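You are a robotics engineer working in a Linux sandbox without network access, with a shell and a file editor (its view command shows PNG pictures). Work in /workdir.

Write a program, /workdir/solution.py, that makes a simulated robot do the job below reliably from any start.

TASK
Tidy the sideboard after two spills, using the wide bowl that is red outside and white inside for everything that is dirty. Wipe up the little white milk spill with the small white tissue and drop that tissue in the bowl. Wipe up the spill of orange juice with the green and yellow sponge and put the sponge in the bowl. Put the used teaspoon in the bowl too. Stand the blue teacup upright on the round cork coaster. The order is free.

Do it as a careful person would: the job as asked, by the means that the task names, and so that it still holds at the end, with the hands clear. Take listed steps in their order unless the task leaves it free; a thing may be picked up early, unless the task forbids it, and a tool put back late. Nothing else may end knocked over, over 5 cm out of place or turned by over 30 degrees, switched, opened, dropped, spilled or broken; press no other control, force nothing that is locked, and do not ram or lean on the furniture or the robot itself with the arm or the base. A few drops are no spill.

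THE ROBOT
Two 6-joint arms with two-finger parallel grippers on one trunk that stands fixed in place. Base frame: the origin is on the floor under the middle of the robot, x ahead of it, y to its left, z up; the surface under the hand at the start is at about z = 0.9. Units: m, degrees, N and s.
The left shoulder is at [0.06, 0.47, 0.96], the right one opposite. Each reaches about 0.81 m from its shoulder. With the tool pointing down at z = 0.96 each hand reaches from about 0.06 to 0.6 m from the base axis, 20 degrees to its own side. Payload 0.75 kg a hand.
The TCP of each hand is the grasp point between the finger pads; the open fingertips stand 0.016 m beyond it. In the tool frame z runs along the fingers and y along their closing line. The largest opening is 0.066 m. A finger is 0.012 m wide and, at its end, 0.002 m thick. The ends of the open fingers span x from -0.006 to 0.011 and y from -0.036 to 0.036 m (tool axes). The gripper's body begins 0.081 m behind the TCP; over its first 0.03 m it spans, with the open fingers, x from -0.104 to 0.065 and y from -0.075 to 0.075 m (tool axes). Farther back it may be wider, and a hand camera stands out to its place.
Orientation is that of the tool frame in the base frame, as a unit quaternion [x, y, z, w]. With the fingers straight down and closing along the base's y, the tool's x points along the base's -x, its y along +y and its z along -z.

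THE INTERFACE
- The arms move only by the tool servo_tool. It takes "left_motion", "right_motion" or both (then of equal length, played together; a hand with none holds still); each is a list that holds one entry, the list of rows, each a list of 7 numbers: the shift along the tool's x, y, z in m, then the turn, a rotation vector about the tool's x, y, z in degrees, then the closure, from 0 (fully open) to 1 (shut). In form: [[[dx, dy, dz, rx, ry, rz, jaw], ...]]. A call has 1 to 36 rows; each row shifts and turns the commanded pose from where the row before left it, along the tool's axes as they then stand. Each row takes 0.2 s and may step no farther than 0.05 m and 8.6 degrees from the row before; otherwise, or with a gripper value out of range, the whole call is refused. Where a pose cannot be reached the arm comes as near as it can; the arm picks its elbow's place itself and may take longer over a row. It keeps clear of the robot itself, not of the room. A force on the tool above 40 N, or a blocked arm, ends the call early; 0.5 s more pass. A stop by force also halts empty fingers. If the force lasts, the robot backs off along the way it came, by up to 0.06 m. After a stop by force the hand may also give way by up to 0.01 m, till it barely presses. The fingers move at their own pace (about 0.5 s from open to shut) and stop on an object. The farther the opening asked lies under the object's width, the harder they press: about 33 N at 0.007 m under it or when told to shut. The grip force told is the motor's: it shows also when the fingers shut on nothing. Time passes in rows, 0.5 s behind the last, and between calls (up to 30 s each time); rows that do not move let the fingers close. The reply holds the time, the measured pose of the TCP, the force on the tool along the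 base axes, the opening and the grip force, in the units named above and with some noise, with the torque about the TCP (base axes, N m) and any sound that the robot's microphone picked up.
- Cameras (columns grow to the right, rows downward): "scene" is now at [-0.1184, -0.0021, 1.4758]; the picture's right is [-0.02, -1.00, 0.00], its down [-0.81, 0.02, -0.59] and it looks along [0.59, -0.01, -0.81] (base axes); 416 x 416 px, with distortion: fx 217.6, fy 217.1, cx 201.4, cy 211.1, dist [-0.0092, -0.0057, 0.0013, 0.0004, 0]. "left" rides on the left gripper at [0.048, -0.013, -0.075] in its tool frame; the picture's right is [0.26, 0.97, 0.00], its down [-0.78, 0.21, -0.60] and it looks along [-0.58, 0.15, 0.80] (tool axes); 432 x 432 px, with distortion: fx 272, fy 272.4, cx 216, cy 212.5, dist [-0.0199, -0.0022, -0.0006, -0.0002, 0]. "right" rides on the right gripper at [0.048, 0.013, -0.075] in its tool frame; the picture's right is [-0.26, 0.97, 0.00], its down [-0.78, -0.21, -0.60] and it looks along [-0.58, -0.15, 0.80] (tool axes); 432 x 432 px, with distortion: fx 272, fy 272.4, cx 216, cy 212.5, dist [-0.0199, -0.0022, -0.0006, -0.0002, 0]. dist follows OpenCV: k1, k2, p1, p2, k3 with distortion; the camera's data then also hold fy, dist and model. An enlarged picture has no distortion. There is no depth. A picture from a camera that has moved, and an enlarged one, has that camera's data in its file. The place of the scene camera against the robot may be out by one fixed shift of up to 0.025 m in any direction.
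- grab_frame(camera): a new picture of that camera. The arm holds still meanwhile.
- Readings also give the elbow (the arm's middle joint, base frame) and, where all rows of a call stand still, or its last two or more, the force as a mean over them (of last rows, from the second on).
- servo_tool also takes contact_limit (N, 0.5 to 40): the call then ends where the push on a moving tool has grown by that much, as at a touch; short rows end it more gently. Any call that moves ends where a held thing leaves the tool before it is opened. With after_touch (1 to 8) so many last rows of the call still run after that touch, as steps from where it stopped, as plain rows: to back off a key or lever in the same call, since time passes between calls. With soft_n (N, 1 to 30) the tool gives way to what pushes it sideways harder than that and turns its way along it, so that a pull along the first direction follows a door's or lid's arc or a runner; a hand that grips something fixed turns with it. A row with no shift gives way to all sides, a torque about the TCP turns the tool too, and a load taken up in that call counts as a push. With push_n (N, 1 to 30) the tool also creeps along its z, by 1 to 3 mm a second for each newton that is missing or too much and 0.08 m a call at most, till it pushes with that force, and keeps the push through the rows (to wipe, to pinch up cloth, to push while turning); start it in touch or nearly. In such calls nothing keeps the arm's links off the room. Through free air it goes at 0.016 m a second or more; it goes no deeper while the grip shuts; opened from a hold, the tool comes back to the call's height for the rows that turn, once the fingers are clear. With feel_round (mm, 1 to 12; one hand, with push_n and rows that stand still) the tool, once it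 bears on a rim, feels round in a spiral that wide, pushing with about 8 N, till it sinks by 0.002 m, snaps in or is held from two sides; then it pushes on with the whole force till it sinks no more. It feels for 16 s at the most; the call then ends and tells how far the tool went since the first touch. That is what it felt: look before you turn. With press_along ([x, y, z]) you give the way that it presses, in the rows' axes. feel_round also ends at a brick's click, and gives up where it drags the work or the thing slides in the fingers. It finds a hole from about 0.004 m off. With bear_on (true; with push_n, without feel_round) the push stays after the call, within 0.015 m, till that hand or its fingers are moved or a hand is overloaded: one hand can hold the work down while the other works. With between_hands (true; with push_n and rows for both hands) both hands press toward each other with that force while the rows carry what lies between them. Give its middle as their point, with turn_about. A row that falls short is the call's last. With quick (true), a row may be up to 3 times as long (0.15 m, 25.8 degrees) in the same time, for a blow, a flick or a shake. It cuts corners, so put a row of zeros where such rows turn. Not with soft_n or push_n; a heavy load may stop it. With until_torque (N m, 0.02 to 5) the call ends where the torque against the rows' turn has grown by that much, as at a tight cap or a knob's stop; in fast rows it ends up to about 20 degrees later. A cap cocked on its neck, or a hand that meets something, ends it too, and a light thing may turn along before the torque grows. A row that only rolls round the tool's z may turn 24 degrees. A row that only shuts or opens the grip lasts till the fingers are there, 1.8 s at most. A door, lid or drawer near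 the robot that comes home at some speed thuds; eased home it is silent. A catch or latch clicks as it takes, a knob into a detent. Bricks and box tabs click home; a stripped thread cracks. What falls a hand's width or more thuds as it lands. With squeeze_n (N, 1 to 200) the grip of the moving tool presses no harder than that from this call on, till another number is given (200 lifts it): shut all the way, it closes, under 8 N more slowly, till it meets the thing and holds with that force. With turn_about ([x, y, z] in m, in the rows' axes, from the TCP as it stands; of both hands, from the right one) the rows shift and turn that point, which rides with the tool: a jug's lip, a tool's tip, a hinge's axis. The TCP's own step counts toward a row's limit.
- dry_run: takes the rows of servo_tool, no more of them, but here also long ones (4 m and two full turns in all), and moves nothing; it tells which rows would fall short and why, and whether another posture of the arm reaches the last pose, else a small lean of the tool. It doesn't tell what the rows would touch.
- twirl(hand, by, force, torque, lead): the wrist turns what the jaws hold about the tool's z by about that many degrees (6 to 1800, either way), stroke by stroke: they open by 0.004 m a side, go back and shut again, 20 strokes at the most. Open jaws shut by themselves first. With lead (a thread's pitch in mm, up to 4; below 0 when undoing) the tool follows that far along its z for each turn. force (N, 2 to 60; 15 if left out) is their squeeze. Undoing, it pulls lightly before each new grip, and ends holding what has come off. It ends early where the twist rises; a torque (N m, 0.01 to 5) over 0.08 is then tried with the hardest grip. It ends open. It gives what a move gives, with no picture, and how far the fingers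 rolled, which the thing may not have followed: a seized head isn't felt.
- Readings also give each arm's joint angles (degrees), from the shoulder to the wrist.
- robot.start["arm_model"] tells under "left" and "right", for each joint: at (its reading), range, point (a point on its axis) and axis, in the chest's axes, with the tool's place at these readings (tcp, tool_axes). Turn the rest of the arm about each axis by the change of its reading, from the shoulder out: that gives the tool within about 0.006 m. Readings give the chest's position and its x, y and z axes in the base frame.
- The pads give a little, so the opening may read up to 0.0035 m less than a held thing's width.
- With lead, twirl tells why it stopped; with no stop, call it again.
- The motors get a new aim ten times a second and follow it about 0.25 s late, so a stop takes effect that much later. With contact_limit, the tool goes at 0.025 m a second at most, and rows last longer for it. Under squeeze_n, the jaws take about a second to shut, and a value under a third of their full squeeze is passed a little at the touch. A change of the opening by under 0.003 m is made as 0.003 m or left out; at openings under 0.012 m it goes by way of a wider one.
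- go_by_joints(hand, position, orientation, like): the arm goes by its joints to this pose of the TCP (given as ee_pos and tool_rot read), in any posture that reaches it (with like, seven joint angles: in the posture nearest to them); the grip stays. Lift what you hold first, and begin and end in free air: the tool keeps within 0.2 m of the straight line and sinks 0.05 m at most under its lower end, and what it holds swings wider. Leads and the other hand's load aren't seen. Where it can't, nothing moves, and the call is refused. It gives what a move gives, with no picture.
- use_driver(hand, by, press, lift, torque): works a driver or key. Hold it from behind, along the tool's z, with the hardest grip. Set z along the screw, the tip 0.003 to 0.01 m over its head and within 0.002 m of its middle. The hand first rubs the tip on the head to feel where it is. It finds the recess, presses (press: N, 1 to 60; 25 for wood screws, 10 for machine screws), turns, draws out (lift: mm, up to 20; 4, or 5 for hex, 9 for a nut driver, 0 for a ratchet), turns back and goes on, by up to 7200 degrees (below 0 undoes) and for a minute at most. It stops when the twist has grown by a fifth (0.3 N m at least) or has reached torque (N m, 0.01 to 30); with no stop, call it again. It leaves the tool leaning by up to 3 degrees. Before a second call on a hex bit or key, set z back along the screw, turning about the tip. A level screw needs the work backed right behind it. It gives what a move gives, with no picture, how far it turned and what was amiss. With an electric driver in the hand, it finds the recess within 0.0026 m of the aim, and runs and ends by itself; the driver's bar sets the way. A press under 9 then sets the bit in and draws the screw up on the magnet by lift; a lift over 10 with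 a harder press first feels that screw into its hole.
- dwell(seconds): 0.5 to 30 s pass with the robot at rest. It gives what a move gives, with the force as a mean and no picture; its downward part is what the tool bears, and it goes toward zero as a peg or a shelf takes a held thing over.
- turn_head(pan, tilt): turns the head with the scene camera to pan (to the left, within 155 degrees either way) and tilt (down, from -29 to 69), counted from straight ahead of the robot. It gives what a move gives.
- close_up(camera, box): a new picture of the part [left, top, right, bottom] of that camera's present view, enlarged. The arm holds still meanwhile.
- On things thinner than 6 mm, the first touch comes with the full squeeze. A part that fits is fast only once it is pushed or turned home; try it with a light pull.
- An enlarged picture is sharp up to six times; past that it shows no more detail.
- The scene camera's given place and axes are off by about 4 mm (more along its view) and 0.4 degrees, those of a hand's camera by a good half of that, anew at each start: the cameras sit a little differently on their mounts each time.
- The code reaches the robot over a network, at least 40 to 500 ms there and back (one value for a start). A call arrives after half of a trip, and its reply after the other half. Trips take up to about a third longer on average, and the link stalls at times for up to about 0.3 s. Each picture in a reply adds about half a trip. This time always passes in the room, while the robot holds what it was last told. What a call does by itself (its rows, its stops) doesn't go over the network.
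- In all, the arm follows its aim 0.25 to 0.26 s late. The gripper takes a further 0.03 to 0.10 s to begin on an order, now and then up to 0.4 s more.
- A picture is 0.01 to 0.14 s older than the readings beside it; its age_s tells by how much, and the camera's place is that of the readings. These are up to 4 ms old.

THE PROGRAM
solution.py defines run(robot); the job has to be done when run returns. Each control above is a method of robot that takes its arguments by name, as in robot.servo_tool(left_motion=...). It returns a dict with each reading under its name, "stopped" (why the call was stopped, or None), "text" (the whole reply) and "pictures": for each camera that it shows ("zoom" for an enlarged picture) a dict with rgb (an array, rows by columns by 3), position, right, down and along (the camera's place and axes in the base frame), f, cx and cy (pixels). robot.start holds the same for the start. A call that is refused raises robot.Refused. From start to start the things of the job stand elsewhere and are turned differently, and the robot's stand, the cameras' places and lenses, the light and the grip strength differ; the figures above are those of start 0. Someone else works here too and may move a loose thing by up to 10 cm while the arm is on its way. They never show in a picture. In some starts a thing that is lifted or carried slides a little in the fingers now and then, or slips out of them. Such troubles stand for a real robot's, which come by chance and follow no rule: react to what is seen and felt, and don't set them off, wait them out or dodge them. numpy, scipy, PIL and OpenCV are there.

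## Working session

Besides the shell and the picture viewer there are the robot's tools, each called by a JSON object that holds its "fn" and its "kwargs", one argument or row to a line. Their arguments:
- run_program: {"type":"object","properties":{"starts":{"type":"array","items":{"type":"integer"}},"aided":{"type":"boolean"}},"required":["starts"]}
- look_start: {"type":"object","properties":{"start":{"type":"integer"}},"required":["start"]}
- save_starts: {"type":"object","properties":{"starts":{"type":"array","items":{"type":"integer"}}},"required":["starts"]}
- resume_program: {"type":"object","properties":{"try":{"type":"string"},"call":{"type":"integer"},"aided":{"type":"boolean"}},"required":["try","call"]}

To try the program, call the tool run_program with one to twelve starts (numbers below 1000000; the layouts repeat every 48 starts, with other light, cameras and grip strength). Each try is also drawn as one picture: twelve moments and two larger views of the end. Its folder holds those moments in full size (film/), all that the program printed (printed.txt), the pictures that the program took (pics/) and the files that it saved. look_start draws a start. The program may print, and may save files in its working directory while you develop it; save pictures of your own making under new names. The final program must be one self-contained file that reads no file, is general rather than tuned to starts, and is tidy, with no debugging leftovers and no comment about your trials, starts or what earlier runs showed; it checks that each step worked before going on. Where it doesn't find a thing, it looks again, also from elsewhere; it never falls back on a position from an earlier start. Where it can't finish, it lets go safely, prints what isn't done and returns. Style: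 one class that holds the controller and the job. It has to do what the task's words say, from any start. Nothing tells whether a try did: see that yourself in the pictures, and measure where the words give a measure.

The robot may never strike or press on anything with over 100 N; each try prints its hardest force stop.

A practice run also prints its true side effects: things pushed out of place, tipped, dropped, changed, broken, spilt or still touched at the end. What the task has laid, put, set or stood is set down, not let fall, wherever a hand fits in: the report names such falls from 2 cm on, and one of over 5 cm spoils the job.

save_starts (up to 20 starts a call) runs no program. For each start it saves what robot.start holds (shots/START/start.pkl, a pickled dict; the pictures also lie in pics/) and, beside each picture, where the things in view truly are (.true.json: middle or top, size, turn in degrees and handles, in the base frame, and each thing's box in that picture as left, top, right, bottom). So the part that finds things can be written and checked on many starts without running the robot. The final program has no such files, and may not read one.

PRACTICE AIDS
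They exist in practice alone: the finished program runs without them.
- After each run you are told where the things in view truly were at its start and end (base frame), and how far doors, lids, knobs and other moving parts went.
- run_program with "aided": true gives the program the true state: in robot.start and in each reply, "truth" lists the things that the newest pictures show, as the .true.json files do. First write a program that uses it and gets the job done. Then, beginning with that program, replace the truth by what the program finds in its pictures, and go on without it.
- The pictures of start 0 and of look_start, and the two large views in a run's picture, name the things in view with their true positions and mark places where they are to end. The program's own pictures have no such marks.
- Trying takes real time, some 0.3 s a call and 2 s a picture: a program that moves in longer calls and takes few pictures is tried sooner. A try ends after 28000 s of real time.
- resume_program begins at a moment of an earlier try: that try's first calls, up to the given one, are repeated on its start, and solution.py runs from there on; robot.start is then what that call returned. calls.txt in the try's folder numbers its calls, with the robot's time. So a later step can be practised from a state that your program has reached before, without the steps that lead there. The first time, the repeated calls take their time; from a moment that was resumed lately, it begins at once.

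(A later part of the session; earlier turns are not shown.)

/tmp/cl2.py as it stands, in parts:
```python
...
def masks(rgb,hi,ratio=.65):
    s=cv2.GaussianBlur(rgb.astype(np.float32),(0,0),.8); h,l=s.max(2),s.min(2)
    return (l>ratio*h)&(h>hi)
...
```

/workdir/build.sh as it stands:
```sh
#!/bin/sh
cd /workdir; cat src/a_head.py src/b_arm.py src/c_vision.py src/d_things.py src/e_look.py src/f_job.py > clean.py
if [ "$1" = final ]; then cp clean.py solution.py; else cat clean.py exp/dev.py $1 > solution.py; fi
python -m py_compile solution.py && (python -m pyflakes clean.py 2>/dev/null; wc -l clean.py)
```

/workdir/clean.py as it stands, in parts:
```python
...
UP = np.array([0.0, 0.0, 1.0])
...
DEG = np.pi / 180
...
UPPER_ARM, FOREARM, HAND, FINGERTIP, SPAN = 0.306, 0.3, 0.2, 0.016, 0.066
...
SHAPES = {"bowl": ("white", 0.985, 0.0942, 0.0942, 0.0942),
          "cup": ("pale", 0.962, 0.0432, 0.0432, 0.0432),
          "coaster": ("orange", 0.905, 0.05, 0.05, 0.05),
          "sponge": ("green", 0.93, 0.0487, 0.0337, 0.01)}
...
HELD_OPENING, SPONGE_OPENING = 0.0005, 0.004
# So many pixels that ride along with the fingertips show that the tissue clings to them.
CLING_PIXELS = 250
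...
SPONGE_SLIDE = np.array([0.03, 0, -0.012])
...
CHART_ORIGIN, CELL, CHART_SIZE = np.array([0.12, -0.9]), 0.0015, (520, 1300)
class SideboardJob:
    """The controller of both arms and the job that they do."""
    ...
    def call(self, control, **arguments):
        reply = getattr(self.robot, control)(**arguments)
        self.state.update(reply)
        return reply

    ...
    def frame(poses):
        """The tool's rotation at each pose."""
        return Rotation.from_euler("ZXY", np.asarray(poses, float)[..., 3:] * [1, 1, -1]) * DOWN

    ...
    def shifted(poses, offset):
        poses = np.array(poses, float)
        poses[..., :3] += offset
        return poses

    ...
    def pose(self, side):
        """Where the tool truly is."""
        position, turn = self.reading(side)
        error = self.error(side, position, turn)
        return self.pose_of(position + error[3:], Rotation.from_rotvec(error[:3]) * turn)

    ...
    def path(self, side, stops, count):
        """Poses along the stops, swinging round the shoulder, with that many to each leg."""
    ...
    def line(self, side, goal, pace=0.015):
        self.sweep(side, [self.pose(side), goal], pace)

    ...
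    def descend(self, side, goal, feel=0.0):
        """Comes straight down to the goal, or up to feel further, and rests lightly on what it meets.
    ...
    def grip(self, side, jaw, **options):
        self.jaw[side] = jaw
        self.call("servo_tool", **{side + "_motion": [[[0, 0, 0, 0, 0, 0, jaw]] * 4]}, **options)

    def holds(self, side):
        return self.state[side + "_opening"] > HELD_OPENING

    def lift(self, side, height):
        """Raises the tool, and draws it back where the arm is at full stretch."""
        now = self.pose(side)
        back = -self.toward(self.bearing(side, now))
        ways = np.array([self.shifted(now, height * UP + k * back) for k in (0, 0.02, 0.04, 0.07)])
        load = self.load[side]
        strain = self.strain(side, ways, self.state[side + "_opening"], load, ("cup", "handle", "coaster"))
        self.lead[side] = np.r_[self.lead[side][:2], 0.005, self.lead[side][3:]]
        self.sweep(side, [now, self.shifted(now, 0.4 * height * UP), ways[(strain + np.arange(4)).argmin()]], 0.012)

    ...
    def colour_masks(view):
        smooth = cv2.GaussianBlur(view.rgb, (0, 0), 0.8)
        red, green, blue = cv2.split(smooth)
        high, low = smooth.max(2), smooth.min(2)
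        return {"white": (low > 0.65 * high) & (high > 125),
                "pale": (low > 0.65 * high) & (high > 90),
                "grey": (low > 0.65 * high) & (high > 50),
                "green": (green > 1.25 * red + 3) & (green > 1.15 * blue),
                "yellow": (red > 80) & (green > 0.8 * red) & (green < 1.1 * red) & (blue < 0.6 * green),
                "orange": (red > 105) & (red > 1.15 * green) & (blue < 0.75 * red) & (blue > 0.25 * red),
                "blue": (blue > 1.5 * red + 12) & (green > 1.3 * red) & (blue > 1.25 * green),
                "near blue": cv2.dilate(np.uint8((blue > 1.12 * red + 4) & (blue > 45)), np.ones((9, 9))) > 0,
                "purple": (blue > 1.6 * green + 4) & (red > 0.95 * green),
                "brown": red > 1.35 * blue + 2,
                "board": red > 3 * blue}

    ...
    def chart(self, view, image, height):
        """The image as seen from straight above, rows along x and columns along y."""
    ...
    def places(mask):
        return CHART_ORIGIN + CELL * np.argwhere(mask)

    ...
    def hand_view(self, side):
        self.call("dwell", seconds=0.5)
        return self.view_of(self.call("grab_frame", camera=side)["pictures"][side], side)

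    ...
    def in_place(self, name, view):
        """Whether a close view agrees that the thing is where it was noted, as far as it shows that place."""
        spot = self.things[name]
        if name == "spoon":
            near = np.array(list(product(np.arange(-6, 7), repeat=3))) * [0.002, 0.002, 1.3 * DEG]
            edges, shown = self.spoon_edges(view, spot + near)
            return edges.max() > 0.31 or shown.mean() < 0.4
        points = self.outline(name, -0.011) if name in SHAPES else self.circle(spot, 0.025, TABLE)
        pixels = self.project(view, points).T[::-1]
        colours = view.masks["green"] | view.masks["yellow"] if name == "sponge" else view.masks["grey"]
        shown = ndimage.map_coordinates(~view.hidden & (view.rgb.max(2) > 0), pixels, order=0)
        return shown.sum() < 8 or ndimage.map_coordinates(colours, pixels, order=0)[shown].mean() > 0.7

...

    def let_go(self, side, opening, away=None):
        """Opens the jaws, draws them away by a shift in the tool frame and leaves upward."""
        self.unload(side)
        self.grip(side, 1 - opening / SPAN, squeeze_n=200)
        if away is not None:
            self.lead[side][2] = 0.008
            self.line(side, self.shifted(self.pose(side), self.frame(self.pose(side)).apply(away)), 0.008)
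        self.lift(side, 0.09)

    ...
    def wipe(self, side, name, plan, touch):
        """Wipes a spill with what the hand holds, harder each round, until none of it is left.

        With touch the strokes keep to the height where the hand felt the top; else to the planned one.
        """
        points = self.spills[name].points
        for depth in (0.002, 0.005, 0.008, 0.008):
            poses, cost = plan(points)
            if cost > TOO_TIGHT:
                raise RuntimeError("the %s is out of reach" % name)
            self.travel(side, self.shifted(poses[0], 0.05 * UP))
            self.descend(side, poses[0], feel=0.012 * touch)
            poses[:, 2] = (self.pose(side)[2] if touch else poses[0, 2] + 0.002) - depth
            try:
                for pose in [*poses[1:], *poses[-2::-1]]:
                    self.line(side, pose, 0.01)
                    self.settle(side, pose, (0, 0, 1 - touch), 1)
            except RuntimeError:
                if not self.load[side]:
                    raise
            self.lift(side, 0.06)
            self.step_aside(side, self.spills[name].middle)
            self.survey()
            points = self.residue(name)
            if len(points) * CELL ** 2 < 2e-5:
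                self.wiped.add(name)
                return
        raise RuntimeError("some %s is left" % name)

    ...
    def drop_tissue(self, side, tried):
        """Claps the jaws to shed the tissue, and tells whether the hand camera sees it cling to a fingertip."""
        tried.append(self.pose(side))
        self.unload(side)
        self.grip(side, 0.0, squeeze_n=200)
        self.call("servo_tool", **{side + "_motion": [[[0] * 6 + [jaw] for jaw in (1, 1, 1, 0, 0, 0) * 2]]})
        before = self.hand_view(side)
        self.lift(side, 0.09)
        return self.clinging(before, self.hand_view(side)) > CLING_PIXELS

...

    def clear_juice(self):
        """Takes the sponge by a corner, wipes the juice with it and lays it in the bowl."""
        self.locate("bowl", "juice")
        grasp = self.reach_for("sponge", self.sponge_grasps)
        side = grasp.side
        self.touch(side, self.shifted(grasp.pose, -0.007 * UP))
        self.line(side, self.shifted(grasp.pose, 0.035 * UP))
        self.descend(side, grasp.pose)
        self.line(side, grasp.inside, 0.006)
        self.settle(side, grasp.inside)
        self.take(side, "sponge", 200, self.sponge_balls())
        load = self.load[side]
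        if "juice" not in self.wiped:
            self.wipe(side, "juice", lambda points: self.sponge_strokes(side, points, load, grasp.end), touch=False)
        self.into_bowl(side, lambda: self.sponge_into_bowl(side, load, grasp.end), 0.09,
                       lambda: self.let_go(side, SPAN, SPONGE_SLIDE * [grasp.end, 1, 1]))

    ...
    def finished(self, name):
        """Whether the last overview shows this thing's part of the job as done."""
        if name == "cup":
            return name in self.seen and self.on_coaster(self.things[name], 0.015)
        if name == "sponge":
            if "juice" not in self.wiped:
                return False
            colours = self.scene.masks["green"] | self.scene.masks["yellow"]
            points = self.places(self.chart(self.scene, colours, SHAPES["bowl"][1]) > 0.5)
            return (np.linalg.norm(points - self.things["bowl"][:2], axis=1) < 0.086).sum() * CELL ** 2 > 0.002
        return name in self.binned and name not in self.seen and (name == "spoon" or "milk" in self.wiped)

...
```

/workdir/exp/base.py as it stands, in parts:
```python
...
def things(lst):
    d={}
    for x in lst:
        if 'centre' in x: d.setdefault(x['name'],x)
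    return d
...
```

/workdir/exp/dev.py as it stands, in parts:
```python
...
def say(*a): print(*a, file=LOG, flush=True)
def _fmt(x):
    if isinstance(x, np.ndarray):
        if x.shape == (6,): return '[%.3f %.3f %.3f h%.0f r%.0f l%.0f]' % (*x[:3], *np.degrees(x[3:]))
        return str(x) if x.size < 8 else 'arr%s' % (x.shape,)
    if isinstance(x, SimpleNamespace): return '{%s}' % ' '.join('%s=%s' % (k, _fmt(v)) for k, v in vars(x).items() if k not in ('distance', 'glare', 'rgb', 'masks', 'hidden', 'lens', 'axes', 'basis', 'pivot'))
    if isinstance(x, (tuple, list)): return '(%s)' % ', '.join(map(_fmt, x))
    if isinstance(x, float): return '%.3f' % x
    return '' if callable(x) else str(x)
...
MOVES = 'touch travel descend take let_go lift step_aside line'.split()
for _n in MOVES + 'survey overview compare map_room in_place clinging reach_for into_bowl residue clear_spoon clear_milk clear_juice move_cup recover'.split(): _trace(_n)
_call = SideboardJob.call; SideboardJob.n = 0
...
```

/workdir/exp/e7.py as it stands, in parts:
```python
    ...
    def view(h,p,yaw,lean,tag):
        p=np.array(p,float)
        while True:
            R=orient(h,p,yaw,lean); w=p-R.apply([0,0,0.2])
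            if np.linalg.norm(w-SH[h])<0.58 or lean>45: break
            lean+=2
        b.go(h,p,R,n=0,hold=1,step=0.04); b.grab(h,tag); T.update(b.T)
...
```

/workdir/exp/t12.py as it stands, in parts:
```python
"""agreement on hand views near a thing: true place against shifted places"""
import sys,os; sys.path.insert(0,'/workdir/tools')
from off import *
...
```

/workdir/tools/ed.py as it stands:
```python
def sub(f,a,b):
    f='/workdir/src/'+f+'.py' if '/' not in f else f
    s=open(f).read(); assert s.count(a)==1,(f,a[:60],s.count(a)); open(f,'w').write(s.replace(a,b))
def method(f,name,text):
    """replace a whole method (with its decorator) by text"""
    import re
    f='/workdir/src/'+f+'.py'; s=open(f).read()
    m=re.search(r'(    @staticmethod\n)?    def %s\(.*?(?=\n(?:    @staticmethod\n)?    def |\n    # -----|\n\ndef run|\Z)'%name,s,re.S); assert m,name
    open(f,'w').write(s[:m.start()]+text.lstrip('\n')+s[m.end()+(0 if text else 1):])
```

View /tmp/s43b.png

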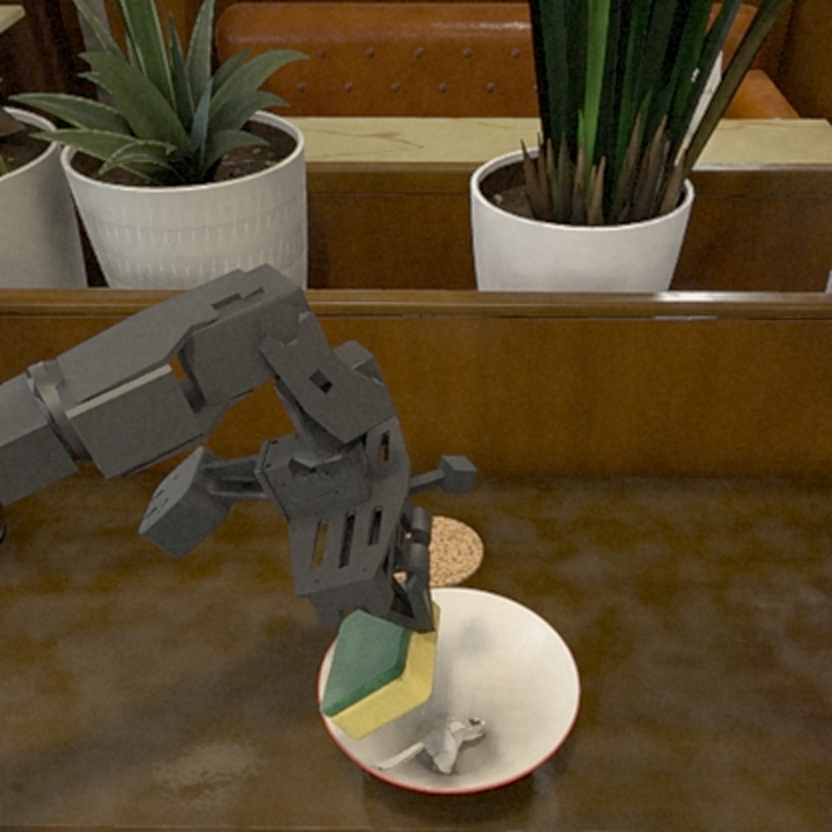

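```bash
cd /workdir && cat > exp/r43.py <<'EOF'

def shot(job, tag):
    r = job.call('close_up', camera='scene', box=[150, 160, 240, 250]); cv2.imwrite('snap_%s_s.png' % tag, r['pictures']['zoom']['rgb'][..., ::-1])
    r = job.call('grab_frame', camera='left'); cv2.imwrite('snap_%s_h.png' % tag, r['pictures']['left']['rgb'][..., ::-1])
    say(tag, [(t['name'], t['centre'], t.get('yaw')) for t in r.get('truth', []) if t['name'] in ('sponge',)], job.state['left_opening'], job.state['left_gripper_force'], _fmt(job.pose('left')))
def run(robot):
    job = SideboardJob(robot)
    shot(job, '0')
    job.grip('left', 0.0, squeeze_n=200)
    shot(job, '1')
    job.call('servo_tool', left_motion=[[[0.0075, 0, -0.003, 0, 0, 0, 0]] * 4])
    shot(job, '2')
    p = job.frame(job.pose('left')).inv().apply(UP * 0.015)
    job.call('servo_tool', left_motion=[[[*p, 0, 0, 0, 0]] * 6])
    shot(job, '3')
EOF
./build.sh exp/r43.py
```

```text
1521 clean.py
```

{"fn": "resume_program", "kwargs": {
  "try": "039_start43",
  "call": 253,
  "aided": true
}}

```text
start 43: the program ran to its end; ended at 361 s after 11 calls; force stops 0; side effects: none; picture: runs/041_start43/film.png
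truly, at the start (base frame, m): small tissue middle [0.409, -0.183, 0.905], its own corners [[0.348, -0.163, 0.9], [0.39, -0.251, 0.9], [0.475, -0.213, 0.906], [0.429, -0.117, 0.9]], 92% lying open; noodle bowl middle [0.319, 0.011, 0.942], turned 88.0 degrees; teaspoon middle [0.557, 0.195, 0.907], turned -100.0 degrees; sponge middle [0.354, 0.16, 0.916]; teacup middle [0.308, -0.334, 0.931], turned 18.0 degrees; coaster top [0.546, 0.031, 0.906], turned -30.0 degrees; coaster middle [0.546, 0.031, 0.903], turned -30.0 degrees
truly, at the end (base frame, m): small tissue middle [0.297, 0.019, 0.939], its own corners [[0.285, 0.03, 0.955], [0.28, 0.009, 0.917], [0.324, -0.005, 0.915], [0.287, 0.022, 0.936]], 17% lying open; noodle bowl middle [0.318, 0.011, 0.942], turned 87.0 degrees; teaspoon middle [0.29, 0.022, 0.948], turned -39.0 degrees; sponge middle [0.32, 0.004, 0.958]; teacup middle [0.308, -0.334, 0.931], turned 18.0 degrees; coaster middle [0.546, 0.031, 0.903], turned -30.0 degrees; centre drawer middle [0.404, -0.189, 0.748], slid to 0.0 (shut 0.0, open 0.268); purple towel middle [0.577, -0.668, 1.111], its own corners [[0.589, -0.406, 0.903], [0.48, -0.981, 0.906], [0.689, -1.022, 1.101], [0.701, -0.36, 1.101]], 24% lying open; spare vacuum jug middle [0.595, -0.68, 1.067], turned 107.0 degrees
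truly, parts that move: water jug lid turns from 0 (shut) to 80 (open) degrees: -0 at the start, -0 to -0 on the way, -0 at the end; jug end drawer slides from 0 (shut) to 268 (open) mm: 0 at the start, 0 to 0 on the way, 0 at the end; centre drawer slides from 0 (shut) to 268 (open) mm: 0 at the start, 0 to 0 on the way, 0 at the end
```

```bash
cd /workdir && R=$(ls -d runs/*_start43 | tail -1); cat $R/log.txt | cut -c1-200; cat > tools/grid.py <<'EOF'
import sys,cv2,glob,numpy as np
out,cols,size=sys.argv[1],int(sys.argv[2]),int(sys.argv[3])
I=[]
for f in sys.argv[4:]:
    x=cv2.resize(np.uint8(255*(cv2.imread(f)/255.)**.7),(size,size)); cv2.putText(x,f.split('/')[-1][:-4].replace('snap_',''),(5,18),0,.6,(255,255,255),2); I.append(x)
while len(I)%cols: I.append(0*I[0])
cv2.imwrite(out,np.vstack([np.hstack(I[k:k+cols]) for k in range(0,len(I),cols)]))
EOF
python tools/grid.py /tmp/g.png 4 380 $R/snap_*_s.png $R/snap_*_h.png
```

```text
0 [('sponge', [0.32, 0.019, 0.962], None)] 0.0112 22.7 [0.307 -0.006 0.984 h89 r0 l-21]
1 [('sponge', [0.325, 0.021, 0.964], None)] 0.0655 0.2 [0.307 -0.006 0.984 h89 r1 l-21]
2 [('sponge', [0.32, 0.004, 0.958], None)] 0.0655 0.1 [0.307 -0.027 1.001 h89 r1 l-21]
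3 [('sponge', [0.32, 0.004, 0.958], None)] 0.0655 0.1 [0.306 -0.028 1.091 h89 r1 l-21]
```

View /tmp/g.png

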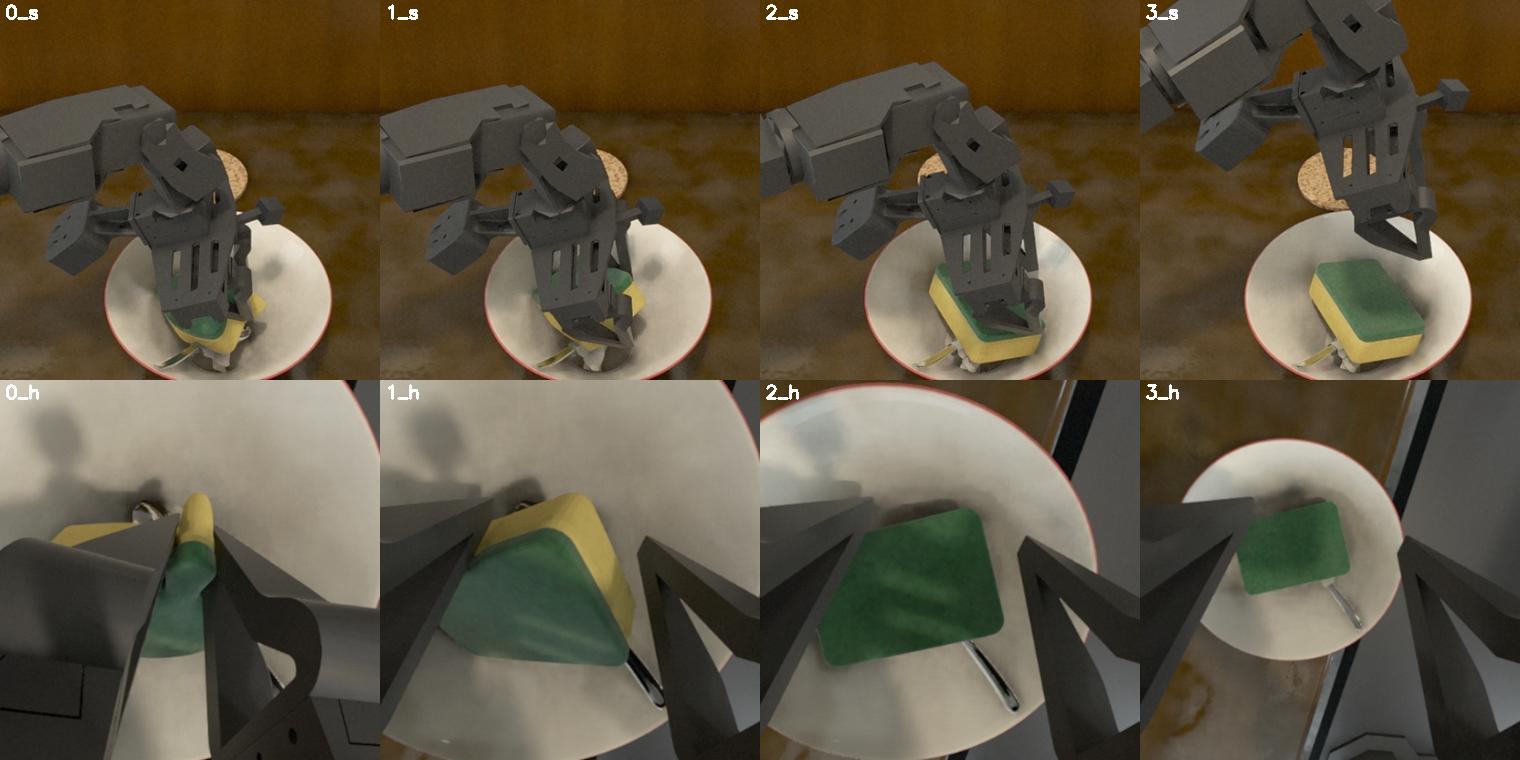

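```bash
cd /workdir && python - <<'EOF'
s=open('exp/r43.py').read()
open('exp/r43b.py','w').write(s[:s.index("    job.grip(")])
EOF
./build.sh exp/r43b.py
```

```text
1521 clean.py
```

{"fn": "resume_program", "kwargs": {
  "try": "039_start43",
  "call": 255,
  "aided": true
}}

```text
start 43: the program ran to its end; ended at 358 s after 2 calls; force stops 0; side effects: sponge is still touched; picture: runs/042_start43/film.png
truly, at the start (base frame, m): small tissue middle [0.409, -0.183, 0.905], its own corners [[0.348, -0.163, 0.9], [0.39, -0.251, 0.9], [0.475, -0.213, 0.906], [0.429, -0.117, 0.9]], 92% lying open; noodle bowl middle [0.319, 0.011, 0.942], turned 88.0 degrees; teaspoon middle [0.557, 0.195, 0.907], turned -100.0 degrees; sponge middle [0.354, 0.16, 0.916]; teacup middle [0.308, -0.334, 0.931], turned 18.0 degrees; coaster top [0.546, 0.031, 0.906], turned -30.0 degrees; coaster middle [0.546, 0.031, 0.903], turned -30.0 degrees
truly, at the end (base frame, m): small tissue middle [0.298, 0.018, 0.938], its own corners [[0.287, 0.03, 0.953], [0.281, 0.008, 0.916], [0.325, -0.005, 0.915], [0.287, 0.021, 0.935]], 16% lying open; noodle bowl middle [0.318, 0.011, 0.942], turned 87.0 degrees; teaspoon middle [0.29, 0.022, 0.948], turned -39.0 degrees; sponge middle [0.331, -0.009, 0.974]; teacup middle [0.308, -0.334, 0.931], turned 18.0 degrees; coaster middle [0.546, 0.031, 0.903], turned -30.0 degrees; centre drawer middle [0.404, -0.189, 0.748], slid to 0.0 (shut 0.0, open 0.268); purple towel middle [0.577, -0.668, 1.111], its own corners [[0.589, -0.406, 0.903], [0.48, -0.981, 0.906], [0.689, -1.022, 1.101], [0.701, -0.36, 1.101]], 24% lying open; spare vacuum jug middle [0.595, -0.68, 1.067], turned 107.0 degrees
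truly, parts that move: centre drawer slides from 0 (shut) to 268 (open) mm: 0 at the start, 0 to 0 on the way, 0 at the end; jug end drawer slides from 0 (shut) to 268 (open) mm: 0 at the start, 0 to 0 on the way, 0 at the end
```

{"fn": "resume_program", "kwargs": {
  "try": "039_start43",
  "call": 256,
  "aided": true
}}

```text
start 43: the program ran to its end; ended at 361 s after 2 calls; force stops 0; side effects: sponge is still touched; picture: runs/043_start43/film.png
truly, at the start (base frame, m): small tissue middle [0.409, -0.183, 0.905], its own corners [[0.348, -0.163, 0.9], [0.39, -0.251, 0.9], [0.475, -0.213, 0.906], [0.429, -0.117, 0.9]], 92% lying open; noodle bowl middle [0.319, 0.011, 0.942], turned 88.0 degrees; teaspoon middle [0.557, 0.195, 0.907], turned -100.0 degrees; sponge middle [0.354, 0.16, 0.916]; teacup middle [0.308, -0.334, 0.931], turned 18.0 degrees; coaster top [0.546, 0.031, 0.906], turned -30.0 degrees; coaster middle [0.546, 0.031, 0.903], turned -30.0 degrees
truly, at the end (base frame, m): small tissue middle [0.298, 0.018, 0.938], its own corners [[0.287, 0.03, 0.953], [0.281, 0.008, 0.916], [0.325, -0.005, 0.915], [0.287, 0.021, 0.935]], 16% lying open; noodle bowl middle [0.318, 0.011, 0.942], turned 87.0 degrees; teaspoon middle [0.29, 0.022, 0.948], turned -39.0 degrees; sponge middle [0.308, 0.047, 1.055]; teacup middle [0.308, -0.334, 0.931], turned 18.0 degrees; coaster middle [0.546, 0.031, 0.903], turned -30.0 degrees; purple towel middle [0.577, -0.668, 1.111], its own corners [[0.589, -0.406, 0.903], [0.48, -0.981, 0.906], [0.689, -1.022, 1.101], [0.701, -0.36, 1.101]], 24% lying open; centre drawer middle [0.404, -0.189, 0.748], slid to 0.0 (shut 0.0, open 0.268); spare vacuum jug middle [0.595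, -0.68, 1.067], turned 107.0 degrees
truly, parts that move: centre drawer slides from 0 (shut) to 268 (open) mm: 0 at the start, 0 to 0 on the way, 0 at the end; jug end drawer slides from 0 (shut) to 268 (open) mm: 0 at the start, 0 to 0 on the way, 0 at the end
```

```bash
cd /workdir && cp /tmp/solution_v7.py solution.py; set -- $(ls -d runs/*_start43 | tail -2); cat $1/log.txt $2/log.txt | cut -c1-200; python tools/grid.py /tmp/g.png 4 380 $1/snap_*_s.png $1/snap_*_h.png $2/snap_*_s.png $2/snap_*_h.png
```

```text
0 [('sponge', [0.331, -0.009, 0.974], None)] 0.0655 0.0 [0.306 -0.028 1.017 h89 r1 l-20]
0 [('sponge', [0.308, 0.047, 1.055], None)] 0.0655 0.0 [0.275 0.030 1.101 h89 r2 l-19]
```

View /tmp/g.png

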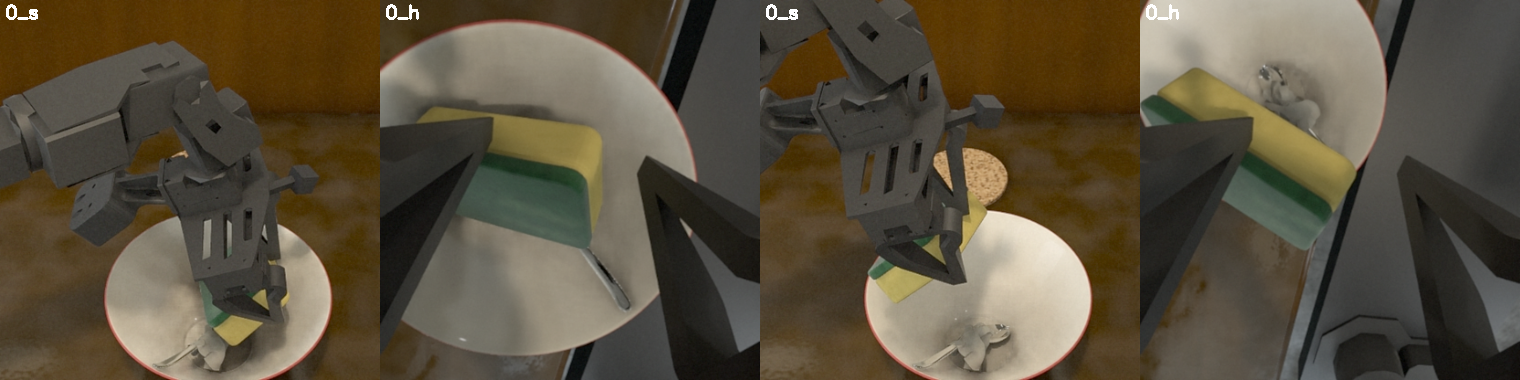

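```bash
cd /workdir && cat > exp/r43c.py <<'EOF'

def where(job, tag, save=False):
    r = job.call('grab_frame', camera='left')
    if save: cv2.imwrite('snap_%s_h.png' % tag, r['pictures']['left']['rgb'][..., ::-1])
    say(tag, [t['centre'] for t in r.get('truth', []) if t['name'] in ('sponge', 'noodle bowl')], job.state['left_opening'], _fmt(job.pose('left')))
def riding(job):
    before = job.hand_view('left'); job.grip('left', 0.45); after = job.hand_view('left')
    a, b = (v.masks['green'] | v.masks['yellow'] for v in (before, after))
    changed = ndimage.binary_opening((a ^ b) & ~before.hidden & ~after.hidden, iterations=3)
    say('riding', changed.sum(), a.sum(), b.sum()); return changed.sum()
def run(robot):
    job = SideboardJob(robot); s = 'left'; job.things['bowl'] = np.array([.318, .011, 0]); job.tall = np.ones(CHART_SIZE)
    where(job, '0', 1); riding(job); where(job, '1', 1)
    low = np.array([0.307, -0.006, 0.984, 89 * DEG, 0, -21 * DEG])
    job.line(s, job.shifted(low, 0.11 * UP)); where(job, 'over')
    job.line(s, job.shifted(low, 0.05 * UP)); where(job, '2', 1)
    job.call('servo_tool', left_motion=[[[0] * 6 + [jaw] for jaw in (1, 1, 1, 0, 0, 0) * 2]]); job.jaw[s] = 0
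    where(job, '3', 1)
    job.line(s, job.shifted(low, 0.09 * UP)); where(job, '4', 1); riding(job)
    job.line(s, job.shifted(low, 0.05 * UP))
    job.call('servo_tool', quick=True, left_motion=[[[0, 0, 0, 0, 0, k * 20, 0] for k in (1, -1, -1, 1, 1, -1, -1, 1)]]); job.jaw[s] = 0
    where(job, '5', 1)
    job.line(s, job.shifted(low, 0.09 * UP)); where(job, '6', 1); riding(job)
EOF
./build.sh exp/r43c.py
```

```text
1521 clean.py
```

{"fn": "resume_program", "kwargs": {
  "try": "039_start43",
  "call": 256,
  "aided": true
}}

```text
start 43: the program ran to its end; ended at 392 s after 30 calls; force stops 0; side effects: sponge was let fall 3 cm into its place; picture: runs/044_start43/film.png
truly, at the start (base frame, m): small tissue middle [0.409, -0.183, 0.905], its own corners [[0.348, -0.163, 0.9], [0.39, -0.251, 0.9], [0.475, -0.213, 0.906], [0.429, -0.117, 0.9]], 92% lying open; noodle bowl middle [0.319, 0.011, 0.942], turned 88.0 degrees; teaspoon middle [0.557, 0.195, 0.907], turned -100.0 degrees; sponge middle [0.354, 0.16, 0.916]; teacup middle [0.308, -0.334, 0.931], turned 18.0 degrees; coaster top [0.546, 0.031, 0.906], turned -30.0 degrees; coaster middle [0.546, 0.031, 0.903], turned -30.0 degrees
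truly, at the end (base frame, m): small tissue middle [0.298, 0.018, 0.936], its own corners [[0.289, 0.031, 0.948], [0.276, 0.007, 0.927], [0.326, -0.006, 0.915], [0.285, 0.017, 0.931]], 14% lying open; noodle bowl middle [0.318, 0.011, 0.942], turned 87.0 degrees; teaspoon middle [0.29, 0.022, 0.948], turned -39.0 degrees; sponge middle [0.314, 0.021, 0.956]; teacup middle [0.308, -0.334, 0.931], turned 18.0 degrees; coaster middle [0.546, 0.031, 0.903], turned -30.0 degrees; centre drawer middle [0.404, -0.189, 0.748], slid to 0.0 (shut 0.0, open 0.268); purple towel middle [0.577, -0.668, 1.111], its own corners [[0.589, -0.406, 0.903], [0.48, -0.981, 0.906], [0.689, -1.022, 1.101], [0.701, -0.36, 1.101]], 24% lying open; spare vacuum jug middle [0.595, -0.68, 1.067], turned 107.0 degrees
truly, parts that move: centre drawer slides from 0 (shut) to 268 (open) mm: 0 at the start, 0 to 0 on the way, 0 at the end; jug end drawer slides from 0 (shut) to 268 (open) mm: 0 at the start, 0 to 0 on the way, 0 at the end
```

```bash
cd /workdir && cp /tmp/solution_v7.py solution.py; R=$(ls -d runs/*_start43 | tail -1); grep -v " line " $R/log.txt | cut -c1-200; python tools/grid.py /tmp/g.png 7 216 $R/snap_*_h.png
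```

```text
0 [[0.318, 0.011, 0.942], [0.308, 0.047, 1.055]] 0.0655 [0.275 0.030 1.101 h89 r2 l-19]
riding 6535 12066 10499
1 [[0.318, 0.011, 0.942], [0.294, 0.048, 1.056]] 0.0364 [0.275 0.032 1.101 h89 r2 l-19]
over [[0.318, 0.011, 0.942], [0.325, 0.014, 1.063]] 0.0364 [0.303 0.001 1.108 h89 r-0 l-22]
2 [[0.318, 0.011, 0.942], [0.327, 0.012, 0.993]] 0.0364 [0.307 -0.003 1.039 h89 r-0 l-21]
3 [[0.318, 0.011, 0.942], [0.314, 0.021, 0.956]] 0.066 [0.306 -0.002 1.039 h89 r0 l-21]
4 [[0.318, 0.011, 0.942], [0.314, 0.021, 0.956]] 0.066 [0.305 0.000 1.085 h89 r-0 l-22]
riding 0 9405 7735
5 [[0.318, 0.011, 0.942], [0.314, 0.021, 0.956]] 0.066 [0.307 -0.002 1.039 h90 r0 l-21]
6 [[0.318, 0.011, 0.942], [0.314, 0.021, 0.956]] 0.066 [0.306 0.000 1.085 h89 r-0 l-22]
riding 0 9460 7867
```

View /tmp/g.png

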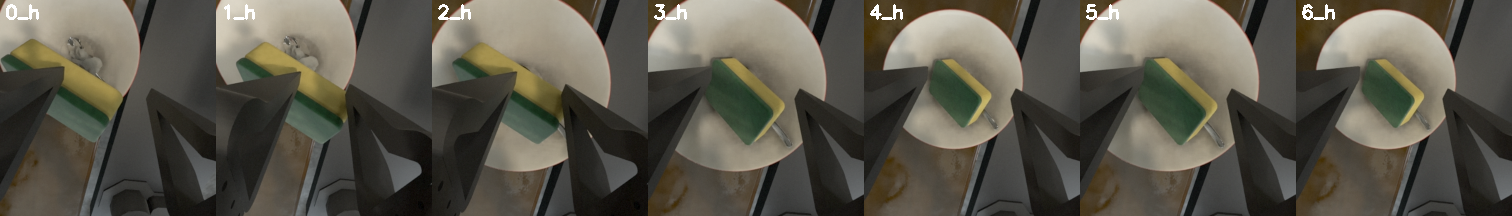

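```bash
cd /workdir && python - <<'EOF'
import sys; sys.path.insert(0,'tools')
from ed import *
sub('b_arm','''height * UP + k * back) for k in (0, 0.02, 0.04, 0.07)])
        load =''','''height * UP + min(k, 1.5 * height) * back) for k in (0, 0.02, 0.04, 0.07)])
        load =''')
sub('b_arm','''    def holds(self, side):''','''    def clap(self, side):
        """Shuts and opens the open jaws twice, to shed what clings to a finger."""
        self.jaw[side] = 0.0
        self.call("servo_tool", **{side + "_motion": [[[0] * 6 + [jaw] for jaw in (1, 1, 1, 0, 0, 0) * 2]]})

    def holds(self, side):''')
sub('f_job','''        self.call("servo_tool", **{side + "_motion": [[[0] * 6 + [jaw] for jaw in (1, 1, 1, 0, 0, 0) * 2]]})
''','''        self.clap(side)
''')
sub('f_job','def let_go(self, side, opening, away=None):','def let_go(self, side, opening, away=None, rise=0.09):')
sub('f_job','''.apply(away)), 0.008)
        self.lift(side, 0.09)''','''.apply(away)), 0.008)
        self.lift(side, rise)''')
sub('f_job','''    def clear_juice(self):''','''    def sponge_hooked(self, side):
        """Whether the hand camera sees the sponge move with a finger as the open jaws close a little."""
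        first = self.hand_view(side)
        self.grip(side, 0.4)
        second = self.hand_view(side)
        shown = ~first.hidden & ~second.hidden
        before, after = (view.masks["sponge"] & shown for view in (first, second))
        return ndimage.binary_opening(before ^ after, iterations=3).sum() > CLING_PIXELS + 0.1 * before.sum()

    def lay_sponge(self, side, end):
        """Slides the jaws off the sponge, sheds it from a finger low in the bowl, and tells if it still clings."""
        low = self.shifted(self.pose(side), 0.03 * UP)
        self.let_go(side, SPAN, SPONGE_SLIDE * [end, 1, 1], 0.02)
        for _ in range(4):
            hooked = self.sponge_hooked(side)
            if not hooked:
                break
            self.descend(side, low)
            self.clap(side)
            self.lift(side, 0.025)
        self.lift(side, 0.07)
        return hooked

    def clear_juice(self):''')
sub('f_job','''lambda: self.let_go(side, SPAN, SPONGE_SLIDE * [grasp.end, 1, 1]))''','''lambda: self.lay_sponge(side, grasp.end))''')
sub('c_vision','''        return {"white": (low''','''        masks = {"white": (low''')
s=open('src/c_vision.py').read()
a=s.index('        masks = {"white"'); b=s.index('"board": red > 3 * blue}')+len('"board": red > 3 * blue}')
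blk=s[a:b].replace('\n                "','\n                 "')
open('src/c_vision.py','w').write(s[:a]+blk+'\n        return dict(masks, sponge=masks["green"] | masks["yellow"])'+s[b:])
sub('e_look','''colours = view.masks["green"] | view.masks["yellow"] if name == "sponge" else view.masks["grey"]''','''colours = view.masks["sponge" if name == "sponge" else "grey"]''')
sub('f_job','''            colours = self.scene.masks["green"] | self.scene.masks["yellow"]
            points = self.places(self.chart(self.scene, colours, SHAPES["bowl"][1]) > 0.5)''','''            points = self.places(self.chart(self.scene, self.scene.masks["sponge"], SHAPES["bowl"][1]) > 0.5)''')
sub('a_head','show that the tissue clings to them','show that something clings to them')
sub('/workdir/exp/dev.py',"in_place clinging reach_for","in_place clinging sponge_hooked reach_for")
EOF
cat > exp/r43d.py <<'EOF'

def where(job, tag):
    r = job.call('grab_frame', camera='left')
    say(tag, [t['centre'] for t in r.get('truth', []) if t['name'] in ('sponge', 'noodle bowl')], job.state['left_opening'], _fmt(job.pose('left')))
def run(robot):
    job = SideboardJob(robot); s = 'left'; job.things['bowl'] = np.array([.318, .011, 0]); job.tall = np.ones(CHART_SIZE)
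    # go on inside lay_sponge, from the end of the slide
    real = job.pose; start = np.array([0.307, -0.006, 0.984, 89 * DEG, 0, -21 * DEG]); first = [1]
    job.pose = lambda side: start if first and first.pop() else real(side)
    job.let_go = lambda side, opening, away, rise: job.lift(side, rise)
    hooked = job.sponge_hooked
    job.sponge_hooked = lambda side: (where(job, 'check'), hooked(side))[1]
    say(job.lay_sponge(s, 1)); where(job, 'end')
EOF
./build.sh exp/r43d.py; awk 'length>120{print FILENAME": "FNR": "length}' clean.py
```

```text
1549 clean.py
```

{"fn": "resume_program", "kwargs": {
  "try": "039_start43",
  "call": 255,
  "aided": true
}}

```text
start 43: the program ran to its end; ended at 379 s after 19 calls; force stops 0; side effects: none; picture: runs/045_start43/film.png
truly, at the start (base frame, m): small tissue middle [0.409, -0.183, 0.905], its own corners [[0.348, -0.163, 0.9], [0.39, -0.251, 0.9], [0.475, -0.213, 0.906], [0.429, -0.117, 0.9]], 92% lying open; noodle bowl middle [0.319, 0.011, 0.942], turned 88.0 degrees; teaspoon middle [0.557, 0.195, 0.907], turned -100.0 degrees; sponge middle [0.354, 0.16, 0.916]; teacup middle [0.308, -0.334, 0.931], turned 18.0 degrees; coaster top [0.546, 0.031, 0.906], turned -30.0 degrees; coaster middle [0.546, 0.031, 0.903], turned -30.0 degrees
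truly, at the end (base frame, m): small tissue middle [0.295, 0.021, 0.937], its own corners [[0.281, 0.037, 0.946], [0.278, 0.008, 0.921], [0.324, -0.005, 0.916], [0.283, 0.019, 0.932]], 17% lying open; noodle bowl middle [0.318, 0.011, 0.942], turned 87.0 degrees; sponge middle [0.317, 0.014, 0.955]; teacup middle [0.308, -0.334, 0.931], turned 18.0 degrees; coaster middle [0.546, 0.031, 0.903], turned -30.0 degrees; centre drawer middle [0.404, -0.189, 0.748], slid to 0.0 (shut 0.0, open 0.268); purple towel middle [0.577, -0.668, 1.111], its own corners [[0.589, -0.406, 0.903], [0.48, -0.981, 0.906], [0.689, -1.022, 1.101], [0.701, -0.36, 1.101]], 24% lying open; spare vacuum jug middle [0.595, -0.68, 1.067], turned 107.0 degrees
truly, parts that move: centre drawer slides from 0 (shut) to 268 (open) mm: 0 at the start, 0 to 0 on the way, 0 at the end; jug end drawer slides from 0 (shut) to 268 (open) mm: 0 at the start, 0 to 0 on the way, 0 at the end
```

```bash
cd /workdir && R=$(ls -d runs/*_start43 | tail -1); cat $R/log.txt | cut -c1-200; ./build.sh
```

```text
 358.5 #1 lift left 0.020 ->  @[0.299 -0.015 1.025 h89 r2 l-19] g0.0655 F[ 12. -20.   5.]
check [[0.318, 0.011, 0.942], [0.333, 0.003, 0.979]] 0.0655 [0.299 -0.015 1.025 h89 r2 l-19]
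 363.3 #7 sponge_hooked left -> True
 365.4 #9 line left [0.307 -0.006 1.015 h89 r0 l-21] 0.010 ->  @[0.314 -0.004 1.008 h89 r-1 l-22] g0.0393 F[ 10. -19.   6.]
 365.4 #9 descend left [0.307 -0.006 1.014 h89 r0 l-21] ->  @[0.314 -0.004 1.008 h89 r-1 l-22] g0.0393 F[ 10. -19.   6.]
 371.7 #11 lift left 0.025 ->  @[0.324 0.004 1.015 h89 r-1 l-22] g0.0660 F[-1. -3. -6.]
check [[0.318, 0.011, 0.942], [0.317, 0.014, 0.955]] 0.066 [0.324 0.004 1.015 h89 r-1 l-22]
 376.4 #17 sponge_hooked left -> False
 378.9 #18 lift left 0.070 ->  @[0.323 0.024 1.074 h89 r-2 l-22] g0.0399 F[ 0. -2. -8.]
False
end [[0.318, 0.011, 0.942], [0.317, 0.014, 0.955]] 0.0399 [0.323 0.024 1.074 h89 r-2 l-22]
1549 clean.py
```

```bash
cd /workdir && python - <<'EOF'
import glob,cv2,numpy as np
T=[]
for run in sorted(glob.glob('/workdir/runs/039_*')):
    Z=sorted(glob.glob(run+'/pics/*_zoom.png'),key=lambda f:int(f.split('/')[-1].split('_')[0]))
    t=Z[-3:]; im=np.hstack([cv2.imread(t[k]) for k in (0,2,1)])[60:400,280:900]
    im=np.uint8(255*(im/255.)**.75); cv2.putText(im,run.split('/')[-1],(5,18),0,.6,(255,255,255),2); T.append(cv2.resize(im,None,fx=.8,fy=.8,interpolation=cv2.INTER_AREA))
T.append(0*T[0])
cv2.imwrite('/tmp/ends.png',np.vstack([np.hstack(T[k:k+3]) for k in (0,3,6)]))
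rows=[]
for n in (41,42,45,46):
    run='/workdir/runs/039_start%d'%n
    Z=sorted(glob.glob(run+'/pics/*_zoom.png'),key=lambda f:int(f.split('/')[-1].split('_')[0]))
    print(n,len(Z)//3,' '.join(f.split('/')[-1][:-4].replace('_zoom','z').replace('_left','L').replace('_right','R') for f in sorted(set(Z[2::3])|set(glob.glob(run+'/pics/*t.png')),key=lambda f:int(f.split('/')[-1].split('_')[0])) if int(f.split('/')[-1].split('_')[0])>85))
EOF
```

```text
41 33 088L 111z 116z 118L 121L 140z 154z 163z 168z 170R 173R 214z 218z 226z 230R 234R 239z 244z 246L 249L 294z 300z 310z 320z 325z 327R 330R 343z 359z 364z 366L 369L 381z 398z
42 32 087L 093R 098L 103R 108L 113R 117z 122z 124L 127L 149z 159z 168z 172z 175R 178R 217z 221z 227z 232R 235R 241z 245z 247L 251L 296z 302z 312z 322z 326z 328R 332R 344z 358z 363z 365L 368L 381z 398z
45 33 089L 108z 119z 129z 134z 136R 139R 183z 188z 198z 203R 206R 212z 216z 218L 222L 267z 272z 282z 291z 295z 297R 301R 313z 329z 334z 336L 339L 345z 349z 351L 354L 368z 380z
46 37 086L 090L 112z 122z 132z 137z 139R 142R 184z 189z 196z 201R 204R 210z 216z 218L 221L 267z 272z 284z 294z 299z 301R 304R 316z 333z 337z 339L 342L 348z 353z 355L 358L 374z 378z 382z 387z 391z 408z
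```

View /tmp/ends.png

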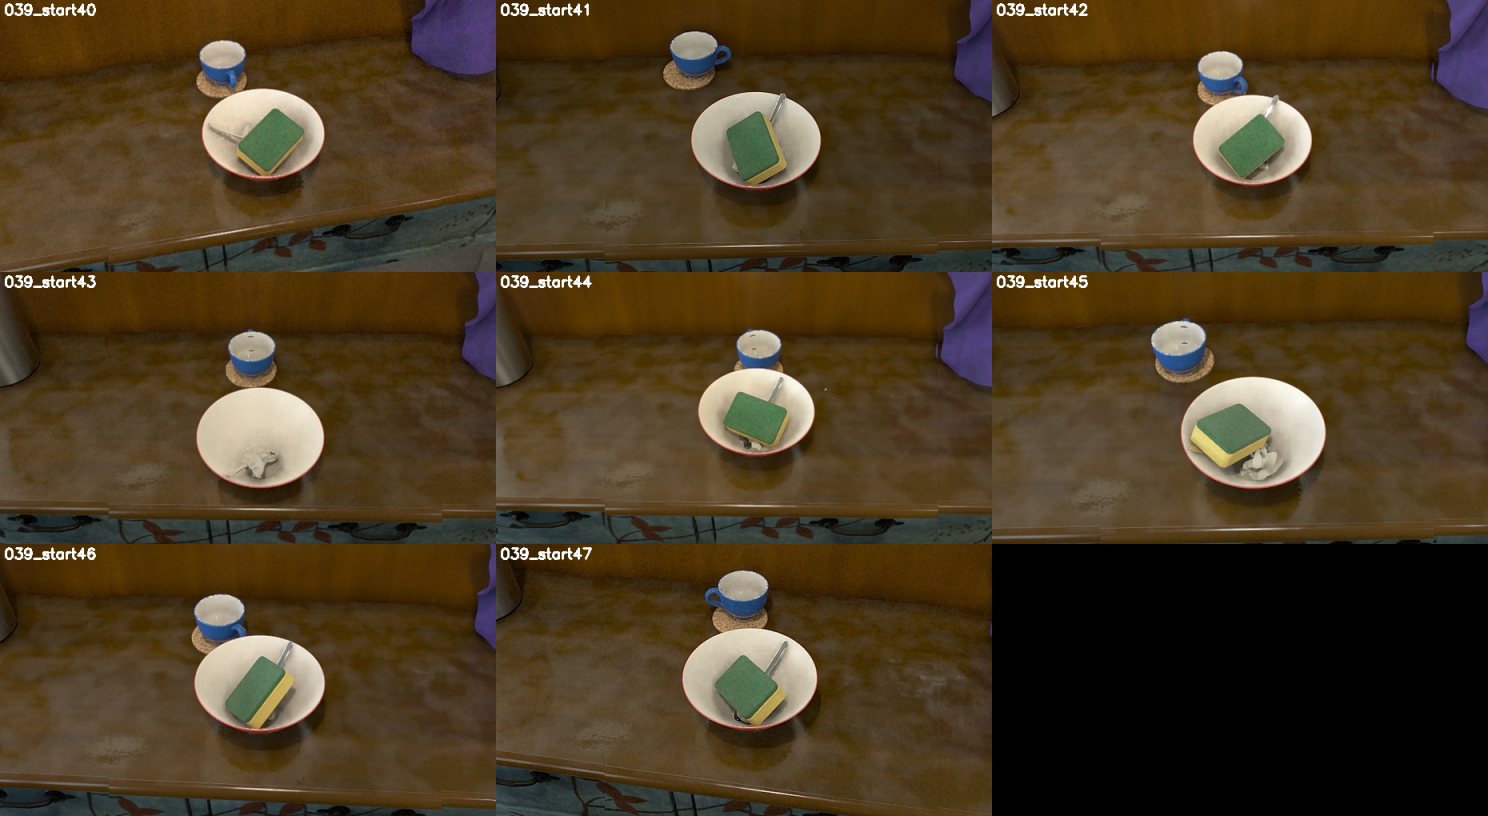

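```bash
cd /workdir && ls runs/039_start42/pics | grep png | sed 's/.png//' | sed -n '38,62p' | tr '\n' ' '; cat runs/039_start42/pics/117_zoom.json | head -c 700; python - <<'EOF'
import glob,cv2,numpy as np
def Z(n): return sorted(glob.glob('/workdir/runs/039_start%d/pics/*_zoom.png'%n),key=lambda f:int(f.split('/')[-1].split('_')[0]))
def g(x): return np.uint8(255*(x/255.)**.7)
z=Z(44); a=cv2.imread(z[8])[130:250,230:350]; b=cv2.imread(z[-1])[130:250,230:350]
z=Z(42); k=[i for i,f in enumerate(z) if '117_' in f][0]
def st(t): return np.hstack([cv2.imread(t[j]) for j in (0,2,1)])[100:220,330:510]
I=[cv2.resize(g(x),None,fx=2.5,fy=2.5,interpolation=cv2.INTER_CUBIC) for x in (a,b,st(z[k-5:k-2]),st(z[k-2:k+1]))]
cv2.imwrite('/tmp/g.png',np.hstack(I))
EOF
```

```text
065_zoom 067_right 070_zoom 071_zoom 072_zoom 074_right 077_zoom 078_zoom 079_zoom 083_left 087_left 093_right 098_left 103_right 108_left 113_right 115_zoom 116_zoom 117_zoom 120_zoom 121_zoom 122_zoom 124_left 127_left 147_zoom {"position": [-0.1071, -0.0016, 1.4906], "right": [-0.0163, -0.9999, 0.0], "down": [-0.7064, 0.0115, -0.7077], "along": [0.7076, -0.0115, -0.7065], "f": 545.4, "cx": 188.3, "cy": 202.7, "age_s": 0.032}
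```

View /tmp/g.png

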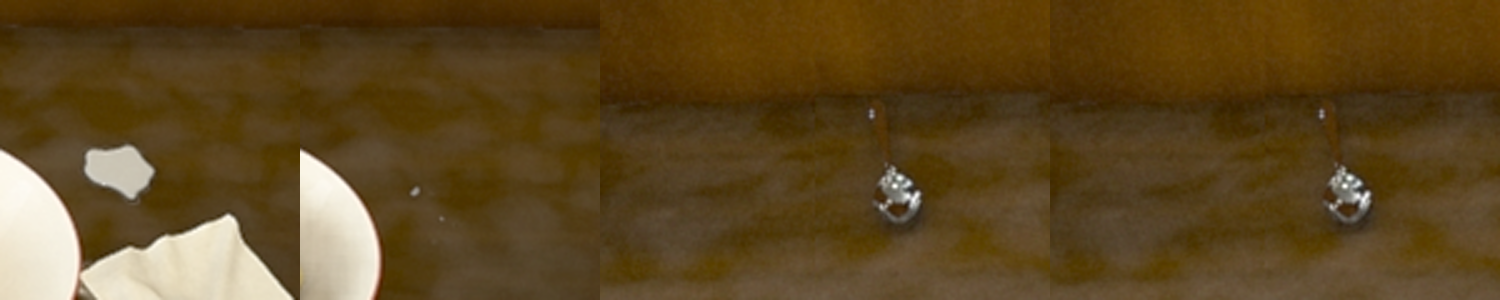

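```bash
cd /workdir && grep -h " residue " runs/03[3-7]*/log.txt | sed -E 's/.*residue (\w+) -> /\1 /' | cut -c1-30 | sort | uniq -c | sort -rn | head; python - <<'EOF'
import sys; sys.path.insert(0,'/workdir/tools')
from ed import *
sub('f_job','''        for depth in (0.002, 0.005, 0.008, 0.008):''','''        for depth, specks in ((0.002, 0), (0.005, 1e-5), (0.008, 2e-5), (0.008, 2e-5)):''')
sub('f_job','''len(points) * CELL ** 2 < 2e-5:''','''len(points) * CELL ** 2 <= specks:''')
EOF
./build.sh
```

```text
     36 milk []
     36 juice []
      1 milk arr(65, 2)
      1 milk arr(38, 2)
1549 clean.py
```

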